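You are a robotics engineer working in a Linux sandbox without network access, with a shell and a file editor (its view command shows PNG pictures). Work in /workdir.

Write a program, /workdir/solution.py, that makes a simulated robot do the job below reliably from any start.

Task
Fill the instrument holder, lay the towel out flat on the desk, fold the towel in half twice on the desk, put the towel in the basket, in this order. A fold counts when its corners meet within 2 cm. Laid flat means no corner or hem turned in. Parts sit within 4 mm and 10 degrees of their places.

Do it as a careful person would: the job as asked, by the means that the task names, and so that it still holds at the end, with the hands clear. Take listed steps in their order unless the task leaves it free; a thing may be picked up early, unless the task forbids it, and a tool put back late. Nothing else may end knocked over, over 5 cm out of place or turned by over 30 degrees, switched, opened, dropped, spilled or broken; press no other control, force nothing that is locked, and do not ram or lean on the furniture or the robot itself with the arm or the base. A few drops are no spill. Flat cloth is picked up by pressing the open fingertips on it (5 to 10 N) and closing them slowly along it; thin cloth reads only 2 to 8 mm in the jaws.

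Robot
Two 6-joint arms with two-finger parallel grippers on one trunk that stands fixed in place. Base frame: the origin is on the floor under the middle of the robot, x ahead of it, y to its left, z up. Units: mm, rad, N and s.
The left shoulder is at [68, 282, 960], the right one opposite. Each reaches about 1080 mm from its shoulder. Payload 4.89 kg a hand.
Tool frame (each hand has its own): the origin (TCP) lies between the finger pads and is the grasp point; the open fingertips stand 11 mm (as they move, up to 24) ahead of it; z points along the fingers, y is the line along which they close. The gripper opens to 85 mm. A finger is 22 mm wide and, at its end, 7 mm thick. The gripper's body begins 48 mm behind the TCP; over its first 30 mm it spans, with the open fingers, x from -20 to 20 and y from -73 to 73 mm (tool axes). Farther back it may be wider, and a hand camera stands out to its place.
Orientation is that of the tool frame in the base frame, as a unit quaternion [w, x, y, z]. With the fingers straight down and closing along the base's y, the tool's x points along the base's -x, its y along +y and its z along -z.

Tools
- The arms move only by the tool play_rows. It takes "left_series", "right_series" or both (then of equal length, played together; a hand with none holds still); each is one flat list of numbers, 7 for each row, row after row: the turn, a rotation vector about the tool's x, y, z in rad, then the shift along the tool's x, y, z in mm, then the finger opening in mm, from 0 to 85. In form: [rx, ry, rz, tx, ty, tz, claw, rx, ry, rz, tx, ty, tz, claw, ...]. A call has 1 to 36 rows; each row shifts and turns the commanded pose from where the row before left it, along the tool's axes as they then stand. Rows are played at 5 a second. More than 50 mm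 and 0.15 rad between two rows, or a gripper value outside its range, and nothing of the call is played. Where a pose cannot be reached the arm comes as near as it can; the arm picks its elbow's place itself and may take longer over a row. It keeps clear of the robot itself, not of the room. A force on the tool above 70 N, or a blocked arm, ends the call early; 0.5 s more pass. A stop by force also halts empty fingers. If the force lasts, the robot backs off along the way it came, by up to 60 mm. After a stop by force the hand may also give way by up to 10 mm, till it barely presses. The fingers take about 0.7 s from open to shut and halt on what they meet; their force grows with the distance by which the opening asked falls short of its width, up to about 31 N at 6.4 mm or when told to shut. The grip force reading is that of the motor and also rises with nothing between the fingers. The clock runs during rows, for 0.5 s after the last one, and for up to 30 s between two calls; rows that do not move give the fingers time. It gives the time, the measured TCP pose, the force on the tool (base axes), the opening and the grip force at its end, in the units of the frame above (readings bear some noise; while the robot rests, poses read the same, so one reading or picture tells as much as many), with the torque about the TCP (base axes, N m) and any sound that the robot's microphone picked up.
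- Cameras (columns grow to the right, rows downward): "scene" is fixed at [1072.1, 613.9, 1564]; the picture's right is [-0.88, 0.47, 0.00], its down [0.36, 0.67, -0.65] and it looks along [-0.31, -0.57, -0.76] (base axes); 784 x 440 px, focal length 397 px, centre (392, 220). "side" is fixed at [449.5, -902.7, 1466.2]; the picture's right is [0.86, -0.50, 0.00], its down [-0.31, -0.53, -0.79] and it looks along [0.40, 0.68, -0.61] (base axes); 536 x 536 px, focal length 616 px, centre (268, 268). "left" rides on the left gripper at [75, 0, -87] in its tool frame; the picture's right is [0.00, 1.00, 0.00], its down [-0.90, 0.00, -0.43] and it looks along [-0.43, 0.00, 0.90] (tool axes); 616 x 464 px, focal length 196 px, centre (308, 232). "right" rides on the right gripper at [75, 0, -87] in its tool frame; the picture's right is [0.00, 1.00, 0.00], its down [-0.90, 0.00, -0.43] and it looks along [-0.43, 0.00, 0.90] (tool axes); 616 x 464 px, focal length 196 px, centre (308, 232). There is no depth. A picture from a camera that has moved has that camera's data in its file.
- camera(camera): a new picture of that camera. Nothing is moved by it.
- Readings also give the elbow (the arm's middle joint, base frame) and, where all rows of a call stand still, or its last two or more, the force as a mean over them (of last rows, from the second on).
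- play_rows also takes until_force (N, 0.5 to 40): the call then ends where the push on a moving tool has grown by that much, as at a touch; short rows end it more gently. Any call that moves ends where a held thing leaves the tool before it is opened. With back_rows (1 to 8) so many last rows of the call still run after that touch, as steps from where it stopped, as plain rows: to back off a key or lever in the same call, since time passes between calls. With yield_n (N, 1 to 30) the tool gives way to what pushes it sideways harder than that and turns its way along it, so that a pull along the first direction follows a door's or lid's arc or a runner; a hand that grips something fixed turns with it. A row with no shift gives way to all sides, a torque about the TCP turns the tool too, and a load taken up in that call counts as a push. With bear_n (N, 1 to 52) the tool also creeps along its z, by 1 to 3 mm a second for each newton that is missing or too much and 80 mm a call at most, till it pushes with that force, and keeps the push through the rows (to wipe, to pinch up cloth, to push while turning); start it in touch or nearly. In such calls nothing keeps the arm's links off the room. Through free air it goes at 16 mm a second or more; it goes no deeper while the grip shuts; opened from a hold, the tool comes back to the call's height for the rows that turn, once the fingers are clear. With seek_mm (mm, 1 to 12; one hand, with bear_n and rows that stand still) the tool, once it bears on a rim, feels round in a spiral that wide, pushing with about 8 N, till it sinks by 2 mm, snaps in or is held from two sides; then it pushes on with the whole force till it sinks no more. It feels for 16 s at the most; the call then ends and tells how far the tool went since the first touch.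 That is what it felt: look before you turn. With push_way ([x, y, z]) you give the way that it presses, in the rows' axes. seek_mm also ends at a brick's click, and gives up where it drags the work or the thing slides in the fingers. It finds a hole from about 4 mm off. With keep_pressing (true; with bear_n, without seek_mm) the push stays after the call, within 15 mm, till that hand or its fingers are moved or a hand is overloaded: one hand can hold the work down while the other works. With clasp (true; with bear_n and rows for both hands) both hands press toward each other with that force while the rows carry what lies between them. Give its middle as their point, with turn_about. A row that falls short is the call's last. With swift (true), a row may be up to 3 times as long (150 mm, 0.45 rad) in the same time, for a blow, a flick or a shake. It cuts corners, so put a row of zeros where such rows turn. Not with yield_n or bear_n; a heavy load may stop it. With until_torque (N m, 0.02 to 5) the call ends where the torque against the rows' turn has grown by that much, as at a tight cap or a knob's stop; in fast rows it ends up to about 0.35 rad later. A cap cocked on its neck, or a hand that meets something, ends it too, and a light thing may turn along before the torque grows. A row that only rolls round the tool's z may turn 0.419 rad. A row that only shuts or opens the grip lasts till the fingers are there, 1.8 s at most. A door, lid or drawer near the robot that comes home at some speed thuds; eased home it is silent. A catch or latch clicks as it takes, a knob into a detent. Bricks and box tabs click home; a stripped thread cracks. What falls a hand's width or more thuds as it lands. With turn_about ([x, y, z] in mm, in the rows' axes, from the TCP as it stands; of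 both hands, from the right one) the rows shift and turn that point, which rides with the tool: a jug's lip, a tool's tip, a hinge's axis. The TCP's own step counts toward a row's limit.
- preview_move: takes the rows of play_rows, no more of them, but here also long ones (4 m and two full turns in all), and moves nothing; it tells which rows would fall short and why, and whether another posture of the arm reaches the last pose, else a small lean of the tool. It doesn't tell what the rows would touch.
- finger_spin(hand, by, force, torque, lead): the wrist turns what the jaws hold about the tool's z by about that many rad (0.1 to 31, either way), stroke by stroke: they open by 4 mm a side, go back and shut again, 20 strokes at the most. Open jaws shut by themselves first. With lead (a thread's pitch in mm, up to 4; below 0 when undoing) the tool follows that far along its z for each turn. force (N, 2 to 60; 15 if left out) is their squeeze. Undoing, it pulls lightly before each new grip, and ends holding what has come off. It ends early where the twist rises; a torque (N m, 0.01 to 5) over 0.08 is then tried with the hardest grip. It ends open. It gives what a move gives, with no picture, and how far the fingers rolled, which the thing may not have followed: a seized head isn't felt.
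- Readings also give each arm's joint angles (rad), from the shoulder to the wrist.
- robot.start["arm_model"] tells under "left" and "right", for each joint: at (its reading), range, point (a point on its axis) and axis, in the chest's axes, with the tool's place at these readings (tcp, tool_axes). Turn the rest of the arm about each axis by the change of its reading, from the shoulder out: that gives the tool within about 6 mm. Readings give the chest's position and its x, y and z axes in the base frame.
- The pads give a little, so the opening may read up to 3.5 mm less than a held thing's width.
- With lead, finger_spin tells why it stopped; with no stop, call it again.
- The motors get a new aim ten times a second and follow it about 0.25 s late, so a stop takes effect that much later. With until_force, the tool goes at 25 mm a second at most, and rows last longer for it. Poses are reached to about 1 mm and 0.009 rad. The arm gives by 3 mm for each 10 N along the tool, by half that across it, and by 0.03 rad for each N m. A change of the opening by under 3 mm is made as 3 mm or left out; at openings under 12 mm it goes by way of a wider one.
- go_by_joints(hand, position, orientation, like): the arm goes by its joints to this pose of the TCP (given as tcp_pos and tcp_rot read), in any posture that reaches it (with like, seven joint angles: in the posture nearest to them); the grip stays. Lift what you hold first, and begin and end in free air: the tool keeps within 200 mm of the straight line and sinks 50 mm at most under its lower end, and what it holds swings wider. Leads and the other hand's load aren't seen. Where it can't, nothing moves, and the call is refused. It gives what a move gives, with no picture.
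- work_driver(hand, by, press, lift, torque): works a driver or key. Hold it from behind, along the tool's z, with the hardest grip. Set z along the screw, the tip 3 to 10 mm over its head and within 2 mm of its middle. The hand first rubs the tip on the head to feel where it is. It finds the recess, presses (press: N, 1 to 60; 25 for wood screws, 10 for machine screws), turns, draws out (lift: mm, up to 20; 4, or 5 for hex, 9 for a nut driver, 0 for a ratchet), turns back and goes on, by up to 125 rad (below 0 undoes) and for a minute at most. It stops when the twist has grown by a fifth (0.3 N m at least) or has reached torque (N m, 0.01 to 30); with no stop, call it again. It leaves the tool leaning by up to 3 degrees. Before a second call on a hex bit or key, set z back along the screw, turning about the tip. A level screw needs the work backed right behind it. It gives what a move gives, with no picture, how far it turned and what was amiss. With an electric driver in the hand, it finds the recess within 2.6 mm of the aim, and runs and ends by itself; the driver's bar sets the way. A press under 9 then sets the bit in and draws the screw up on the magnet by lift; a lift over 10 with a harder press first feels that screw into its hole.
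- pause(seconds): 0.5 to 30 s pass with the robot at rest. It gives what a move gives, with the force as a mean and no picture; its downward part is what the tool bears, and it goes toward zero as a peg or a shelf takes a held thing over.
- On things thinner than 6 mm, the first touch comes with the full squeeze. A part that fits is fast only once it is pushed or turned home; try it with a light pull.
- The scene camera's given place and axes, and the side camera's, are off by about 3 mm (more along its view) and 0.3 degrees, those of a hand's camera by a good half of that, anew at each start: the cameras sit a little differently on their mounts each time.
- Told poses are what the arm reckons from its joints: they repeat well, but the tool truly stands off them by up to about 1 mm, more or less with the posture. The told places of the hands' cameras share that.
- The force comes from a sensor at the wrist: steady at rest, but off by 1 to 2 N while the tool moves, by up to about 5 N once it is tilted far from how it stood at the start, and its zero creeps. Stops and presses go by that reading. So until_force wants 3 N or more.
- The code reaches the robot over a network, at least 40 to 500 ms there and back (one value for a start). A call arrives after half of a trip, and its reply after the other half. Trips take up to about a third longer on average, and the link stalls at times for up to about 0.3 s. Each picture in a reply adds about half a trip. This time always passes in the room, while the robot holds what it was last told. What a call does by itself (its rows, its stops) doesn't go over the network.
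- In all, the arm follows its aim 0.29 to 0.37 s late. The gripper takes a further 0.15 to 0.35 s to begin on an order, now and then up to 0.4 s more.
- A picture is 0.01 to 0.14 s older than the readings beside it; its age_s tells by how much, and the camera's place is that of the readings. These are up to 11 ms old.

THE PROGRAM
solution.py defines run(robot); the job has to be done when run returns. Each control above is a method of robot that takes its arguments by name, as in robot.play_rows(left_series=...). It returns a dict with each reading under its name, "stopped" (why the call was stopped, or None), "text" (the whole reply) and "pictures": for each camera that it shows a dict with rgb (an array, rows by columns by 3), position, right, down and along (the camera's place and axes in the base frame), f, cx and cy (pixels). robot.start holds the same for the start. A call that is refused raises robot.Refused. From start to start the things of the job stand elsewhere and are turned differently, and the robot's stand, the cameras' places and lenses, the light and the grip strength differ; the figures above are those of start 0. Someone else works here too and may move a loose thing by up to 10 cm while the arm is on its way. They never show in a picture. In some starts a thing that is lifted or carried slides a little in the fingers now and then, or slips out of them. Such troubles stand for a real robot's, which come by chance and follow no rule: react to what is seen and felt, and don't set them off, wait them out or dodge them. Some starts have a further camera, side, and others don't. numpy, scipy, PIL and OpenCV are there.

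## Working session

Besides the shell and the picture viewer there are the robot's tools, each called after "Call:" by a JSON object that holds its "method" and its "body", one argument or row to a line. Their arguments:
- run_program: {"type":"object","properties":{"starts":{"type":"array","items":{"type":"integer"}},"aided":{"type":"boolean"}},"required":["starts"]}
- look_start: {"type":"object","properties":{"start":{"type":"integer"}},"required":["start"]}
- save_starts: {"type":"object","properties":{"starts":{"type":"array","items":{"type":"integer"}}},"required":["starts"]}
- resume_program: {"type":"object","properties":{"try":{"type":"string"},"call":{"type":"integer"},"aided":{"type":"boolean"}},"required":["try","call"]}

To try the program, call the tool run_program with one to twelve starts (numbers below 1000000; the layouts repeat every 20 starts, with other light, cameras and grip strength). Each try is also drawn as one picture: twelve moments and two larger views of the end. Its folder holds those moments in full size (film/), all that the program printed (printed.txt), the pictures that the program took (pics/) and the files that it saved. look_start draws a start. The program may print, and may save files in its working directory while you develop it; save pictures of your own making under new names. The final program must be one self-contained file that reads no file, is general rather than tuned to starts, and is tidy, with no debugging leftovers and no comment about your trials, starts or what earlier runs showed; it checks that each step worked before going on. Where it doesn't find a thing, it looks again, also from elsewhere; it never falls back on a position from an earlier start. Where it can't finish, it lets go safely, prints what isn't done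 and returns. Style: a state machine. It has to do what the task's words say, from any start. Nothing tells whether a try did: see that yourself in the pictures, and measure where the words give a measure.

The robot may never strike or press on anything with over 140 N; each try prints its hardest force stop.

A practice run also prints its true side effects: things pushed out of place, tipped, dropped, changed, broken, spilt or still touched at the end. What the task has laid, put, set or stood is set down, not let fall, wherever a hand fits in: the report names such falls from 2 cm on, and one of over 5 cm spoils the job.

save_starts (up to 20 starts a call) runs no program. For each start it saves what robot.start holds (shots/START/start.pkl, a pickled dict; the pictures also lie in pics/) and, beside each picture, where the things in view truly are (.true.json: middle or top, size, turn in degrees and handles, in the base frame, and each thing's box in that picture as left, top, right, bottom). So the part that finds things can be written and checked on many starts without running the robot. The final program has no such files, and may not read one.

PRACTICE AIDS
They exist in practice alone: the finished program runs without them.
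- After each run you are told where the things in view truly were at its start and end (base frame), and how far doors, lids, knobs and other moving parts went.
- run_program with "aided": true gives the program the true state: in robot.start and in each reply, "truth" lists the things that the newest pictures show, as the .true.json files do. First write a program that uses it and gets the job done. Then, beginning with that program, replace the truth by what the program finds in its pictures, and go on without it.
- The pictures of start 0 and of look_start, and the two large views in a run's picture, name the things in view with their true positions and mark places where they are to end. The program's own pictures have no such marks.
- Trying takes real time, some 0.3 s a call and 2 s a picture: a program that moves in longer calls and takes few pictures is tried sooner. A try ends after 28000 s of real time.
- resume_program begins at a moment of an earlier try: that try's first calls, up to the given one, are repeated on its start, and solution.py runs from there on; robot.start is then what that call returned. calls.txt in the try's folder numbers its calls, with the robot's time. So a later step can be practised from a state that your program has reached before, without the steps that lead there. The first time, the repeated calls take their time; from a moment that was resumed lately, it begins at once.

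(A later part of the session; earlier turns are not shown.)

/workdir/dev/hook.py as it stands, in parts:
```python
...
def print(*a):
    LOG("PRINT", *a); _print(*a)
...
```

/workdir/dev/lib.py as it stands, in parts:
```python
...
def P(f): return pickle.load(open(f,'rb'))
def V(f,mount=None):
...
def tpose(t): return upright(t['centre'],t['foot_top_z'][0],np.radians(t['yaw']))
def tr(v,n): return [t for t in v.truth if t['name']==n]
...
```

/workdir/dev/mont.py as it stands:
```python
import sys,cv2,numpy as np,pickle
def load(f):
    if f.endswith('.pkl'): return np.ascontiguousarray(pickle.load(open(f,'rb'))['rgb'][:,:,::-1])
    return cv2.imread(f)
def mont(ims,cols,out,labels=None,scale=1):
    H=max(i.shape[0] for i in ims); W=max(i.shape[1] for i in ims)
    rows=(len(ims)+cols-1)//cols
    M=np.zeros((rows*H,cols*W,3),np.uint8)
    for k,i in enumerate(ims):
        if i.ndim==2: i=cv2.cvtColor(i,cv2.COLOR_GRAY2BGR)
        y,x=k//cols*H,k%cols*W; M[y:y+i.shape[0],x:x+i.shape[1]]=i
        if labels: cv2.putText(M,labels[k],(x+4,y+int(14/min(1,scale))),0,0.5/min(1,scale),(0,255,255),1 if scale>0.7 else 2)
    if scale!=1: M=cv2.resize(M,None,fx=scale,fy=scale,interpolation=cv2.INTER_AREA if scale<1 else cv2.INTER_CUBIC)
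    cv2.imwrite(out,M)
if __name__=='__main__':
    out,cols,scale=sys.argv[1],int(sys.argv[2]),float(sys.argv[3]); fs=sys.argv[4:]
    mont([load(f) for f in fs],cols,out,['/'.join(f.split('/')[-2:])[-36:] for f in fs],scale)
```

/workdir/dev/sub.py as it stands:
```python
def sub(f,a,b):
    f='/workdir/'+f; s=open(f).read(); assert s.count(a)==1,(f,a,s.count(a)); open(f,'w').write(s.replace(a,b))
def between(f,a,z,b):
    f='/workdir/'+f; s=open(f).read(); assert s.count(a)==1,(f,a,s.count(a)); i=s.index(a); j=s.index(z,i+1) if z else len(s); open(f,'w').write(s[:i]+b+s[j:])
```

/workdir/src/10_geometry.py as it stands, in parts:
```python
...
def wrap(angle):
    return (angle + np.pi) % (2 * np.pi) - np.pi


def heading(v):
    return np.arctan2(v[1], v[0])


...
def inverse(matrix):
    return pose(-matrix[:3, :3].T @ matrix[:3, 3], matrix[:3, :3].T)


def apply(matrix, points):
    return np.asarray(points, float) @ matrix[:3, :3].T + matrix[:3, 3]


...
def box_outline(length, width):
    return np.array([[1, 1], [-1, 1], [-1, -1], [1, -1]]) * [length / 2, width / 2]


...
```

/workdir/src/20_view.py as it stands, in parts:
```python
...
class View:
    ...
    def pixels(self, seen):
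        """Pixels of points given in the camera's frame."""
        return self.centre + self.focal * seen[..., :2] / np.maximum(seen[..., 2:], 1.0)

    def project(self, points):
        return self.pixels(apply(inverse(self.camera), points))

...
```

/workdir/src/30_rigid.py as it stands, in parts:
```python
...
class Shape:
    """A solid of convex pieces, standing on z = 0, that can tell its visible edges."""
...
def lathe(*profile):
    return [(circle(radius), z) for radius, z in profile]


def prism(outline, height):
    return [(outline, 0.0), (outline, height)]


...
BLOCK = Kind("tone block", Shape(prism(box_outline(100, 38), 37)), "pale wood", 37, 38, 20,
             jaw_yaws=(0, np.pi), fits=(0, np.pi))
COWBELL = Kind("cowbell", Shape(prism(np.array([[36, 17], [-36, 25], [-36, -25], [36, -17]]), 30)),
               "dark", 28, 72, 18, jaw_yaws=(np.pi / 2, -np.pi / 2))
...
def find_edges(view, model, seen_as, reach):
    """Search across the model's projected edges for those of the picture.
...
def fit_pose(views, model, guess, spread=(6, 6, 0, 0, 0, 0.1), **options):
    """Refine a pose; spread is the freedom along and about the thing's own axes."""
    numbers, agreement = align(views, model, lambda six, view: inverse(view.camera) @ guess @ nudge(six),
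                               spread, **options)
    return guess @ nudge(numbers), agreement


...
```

View /workdir/v/a.png

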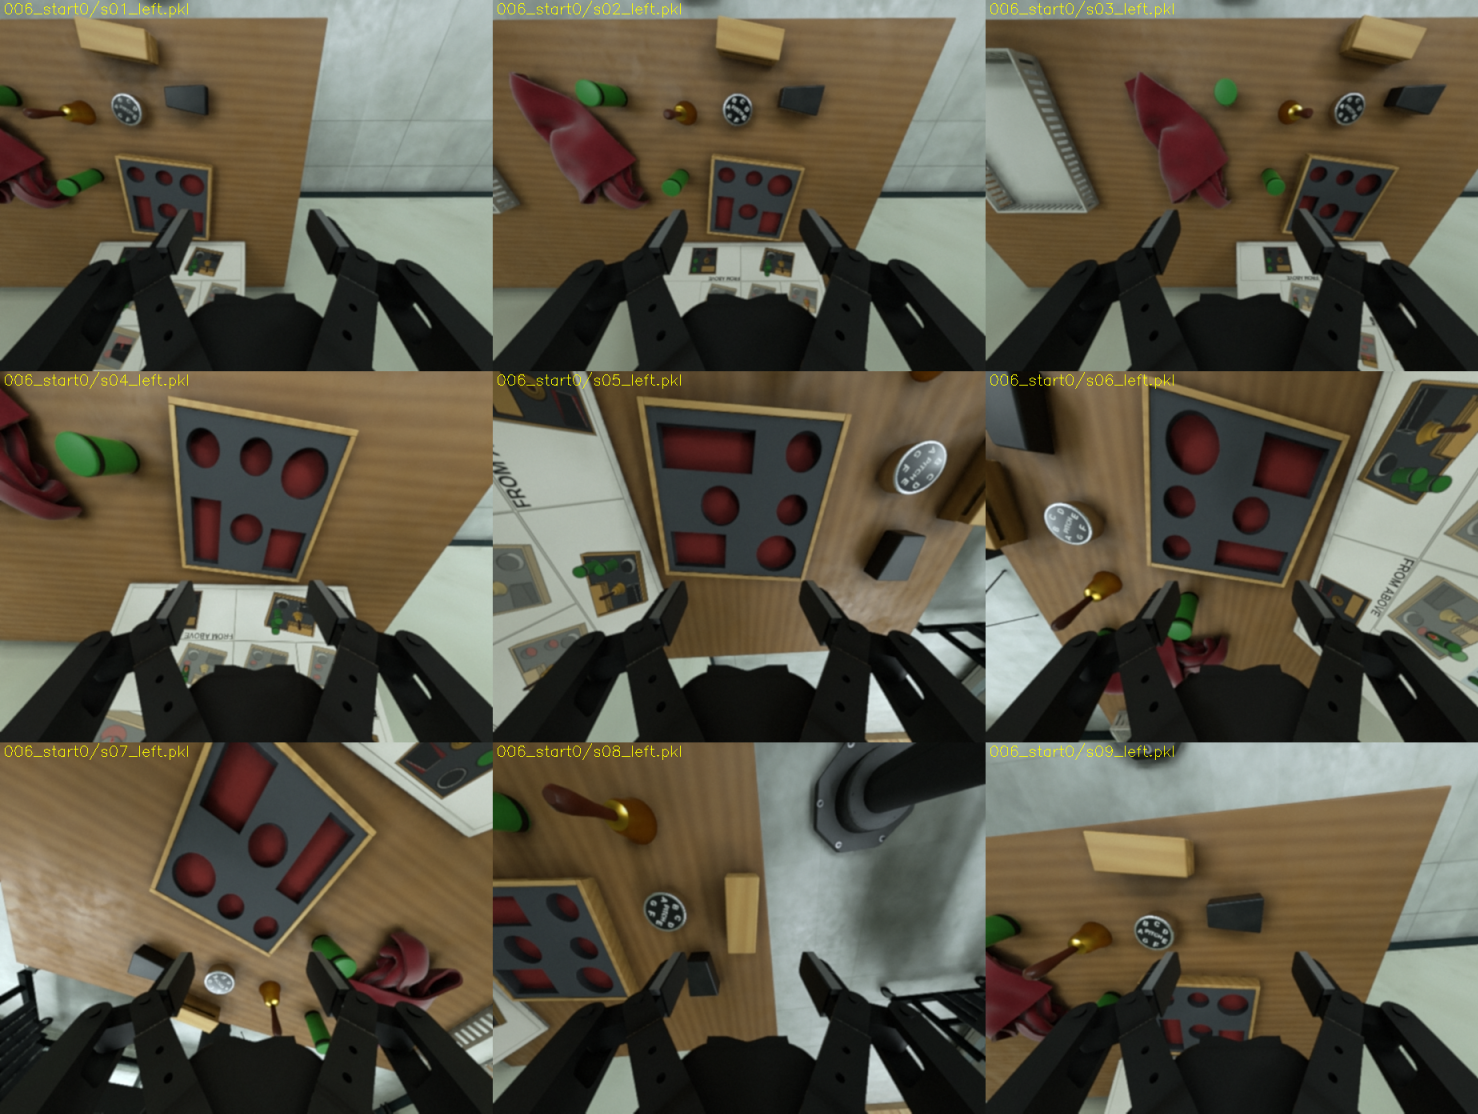

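View /workdir/v/lay.png

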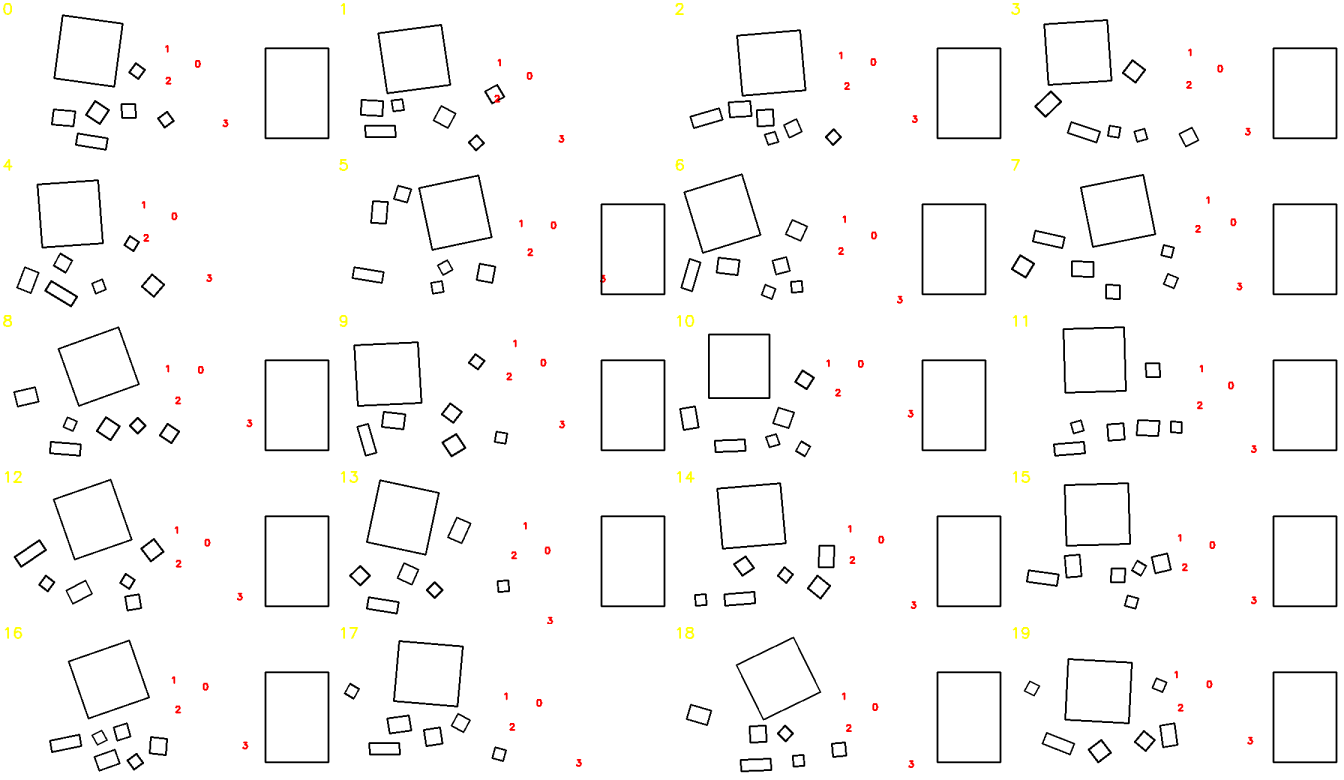

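```bash
cd /workdir/dev && cat > t_blk.py <<'E'
from lib import *
cal=P('cal.pkl'); ims=[];lab=[]
for name,kind in (('tone block',BLOCK),('cowbell',COWBELL)):
  c=[]
  for f in glob.glob('/workdir/runs/00[56]_*/s*.pkl'):
    p=P(f)
    for t in p['truth'] or []:
        if t['name']==name:
            T=tpose(t); e=apply(inverse(T),p['position']); c.append((np.linalg.norm(e),heading(e),e[2]/np.linalg.norm(e),f,t))
  for a in (0,1.57,3.14,-1.57):
    k=sorted([x for x in c if abs(wrap(x[1]-a))<0.6 and x[2]<0.85 and min(x[4]['box'][:2])>5 and x[4]['box'][2]<610 and x[4]['box'][3]<300],key=lambda x:x[0])[:1]
    for x in k:
        v=V(x[3]); uv=v.project(np.array([x[4]['centre']]))[0]; cc=np.clip(uv,60,[556,404]).astype(int)
        ims.append(cv2.resize(v.bgr[cc[1]-60:cc[1]+60,cc[0]-60:cc[0]+60],None,fx=2.5,fy=2.5,interpolation=cv2.INTER_CUBIC)); lab.append('%s from %.0f'%(name,np.degrees(x[1])))
mont([np.uint8(255*(i/255)**0.7) for i in ims],4,'/workdir/v/a.png',lab)
E
python3 t_blk.py; python3 -c "
import pickle;m=pickle.load(open('/workdir/shots/0/start.pkl','rb'))['arm_model']
print(m['left']['range'],m['right']['range'])"
```

```text
[[-2.96706, 2.96706], [-1.65806, 1.95477], [0.0, 0.0], [0.03491, 2.86234], [-1.15192, 4.76475], [-2.96706, 2.96706], [-3.05433, 3.05433]] [[-2.96706, 2.96706], [-1.65806, 1.95477], [0.0, 0.0], [0.03491, 2.86234], [-1.15192, 4.76475], [-2.96706, 2.96706], [-3.05433, 3.05433]]Traceback (most recent call last):
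  File "/workdir/dev/t_blk.py", line 11, in <module>
    k=sorted([x for x in c if abs(wrap(x[1]-a))<0.6 and x[2]<0.85 and min(x[4]['box'][:2])>5 and x[4]['box'][2]<610 and x[4]['box'][3]<300],key=lambda x:x[0])[:1]
                                                                          ~~~~^^^^^^^
KeyError: 'box'
```

View /workdir/v/a.png

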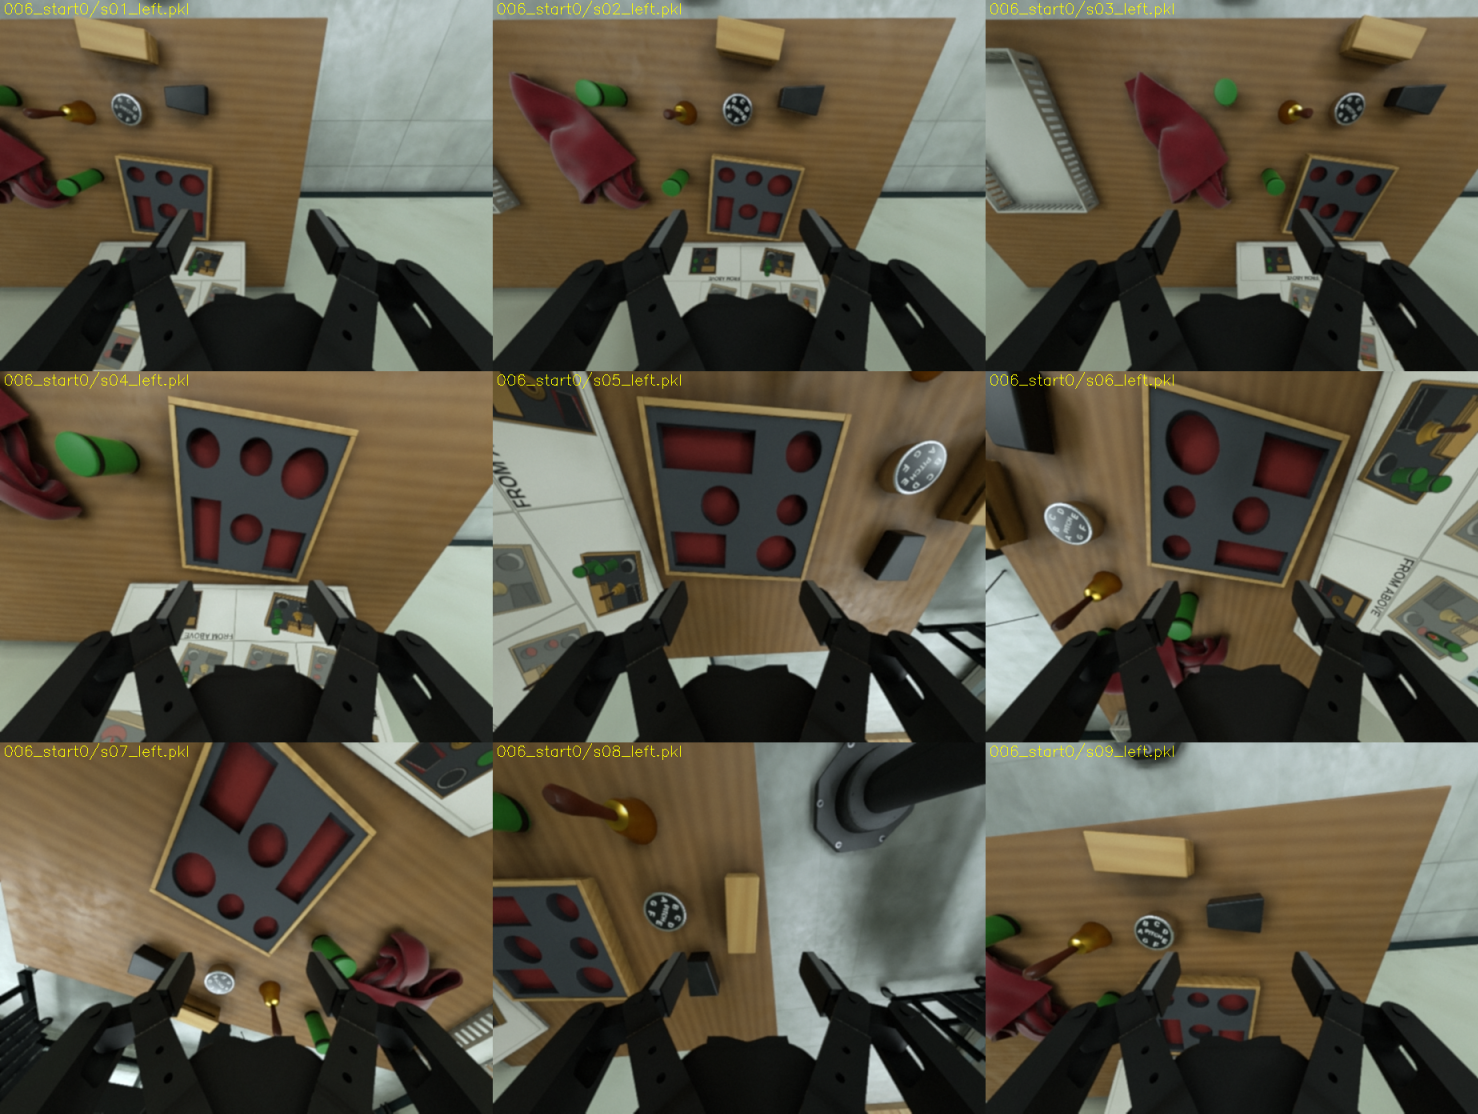

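```bash
cd /workdir/dev && python3 - <<'E'
from sub import *
sub('dev/t_blk.py',"and min(x[4]['box'][:2])>5 and x[4]['box'][2]<610 and x[4]['box'][3]<300]","and 40<x[5][0]<570 and 20<x[5][1]<260]")
sub('dev/t_blk.py',"f,t))","f,t,(lambda d:np.array([308,232])+196*np.array([d@p['right'],d@p['down']])/(d@p['along']))(np.array(t['centre'])-p['position'])))")
E
rm ../v/a.png; python3 t_blk.py
```

```text
(no output)
```

View /workdir/v/a.png

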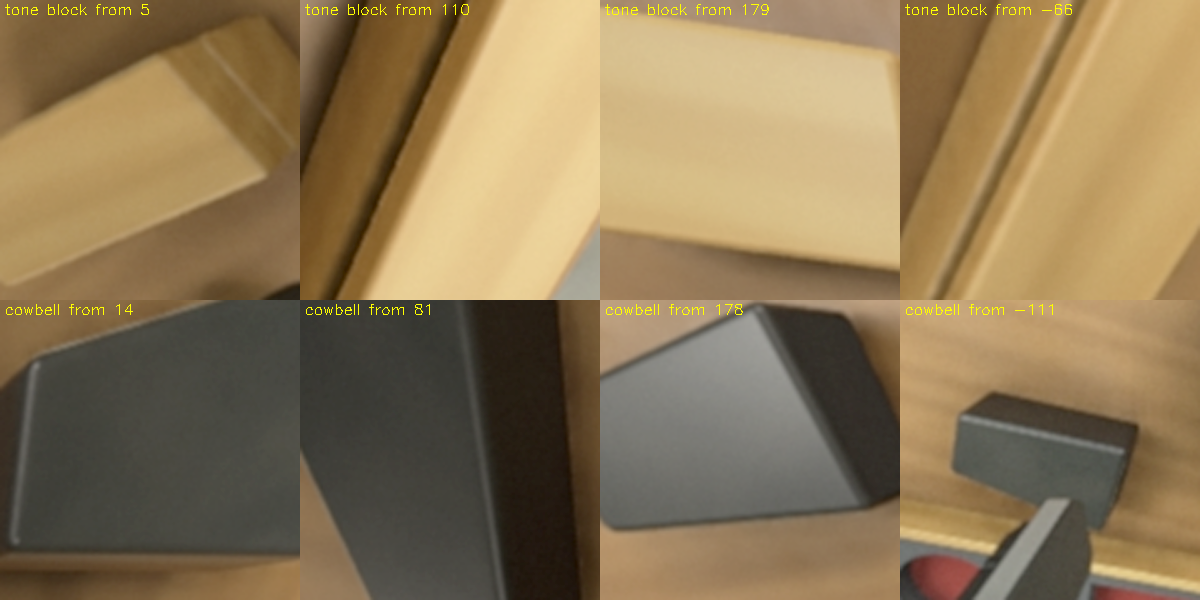

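```bash
cd /workdir/dev && cat > t_dim.py <<'E'
from lib import *
cal=P('cal.pkl')
VS=[V(f,cal[d][0]) for d in sorted(cal) for f in sorted(glob.glob(d+'/s*.pkl'))[1:12]]
def trap(l,a,b): return np.array([[l,a],[-l,b],[-l,-b],[l,-a]])
M={'tone block':([100,38,37],lambda p:Shape(prism(box_outline(p[0],p[1]),p[2]))),
'cowbell':([36,17,25,30],lambda p:Shape(prism(trap(*p[:3]),p[3]))),
'pitch pipe':([27,27,24],lambda p:Shape(lathe((p[0],0),(p[1],p[2])))),
'tube shaker':([18,18,70],lambda p:Shape(lathe((p[0],0),(p[1],p[2])))),
}
for name,(p,mk) in M.items():
    p=np.array(p,float); D=[(v,tpose(t)) for v in VS for t in tr(v,name) if np.linalg.norm(v.position-t['centre'])<330][::2]
    def cost(p):
        s=mk(p); tot=[]
        for v,T in D:
            S=inverse(v.camera)@T; pts,n,px,w=find_edges(v,s,S,3)
            if len(w)>12: e=((v.pixels(apply(S,pts))-px)*n).sum(1); tot.append(np.mean(w*np.exp(-(e/0.9)**2)))
        return np.mean(tot)
    for it,st in enumerate((1,1,0.5,0.5,0.3)):
        s=mk(p); D=[(v,fit_pose([v],s,T,(1,1,0,0,0,0.01),reaches=(3,2,2))[0]) for v,T in D]
        c=cost(p)
        if it==0: print(name,len(D),c)
        for i in range(len(p)):
            for sg in (-1,1):
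                q=p.copy(); q[i]+=sg*st; k=cost(q)
                if k>c: p,c=q,k; break
    print(name,p,c)
E
python3 t_dim.py
```

```text
tone block 30 0.5994540137029841
tone block [99.7 37.  35.5] 0.8125292143411239
cowbell 37 0.48320566028540457
cowbell [35.5 15.2 24.2 27.7] 0.7196204444169824
pitch pipe 42 0.5677975102574658
pitch pipe [27.  26.5 22.5] 0.6940619373203389
tube shaker 73 0.6585477926213353
tube shaker [18.  17.5 68. ] 0.7666734729994047
```

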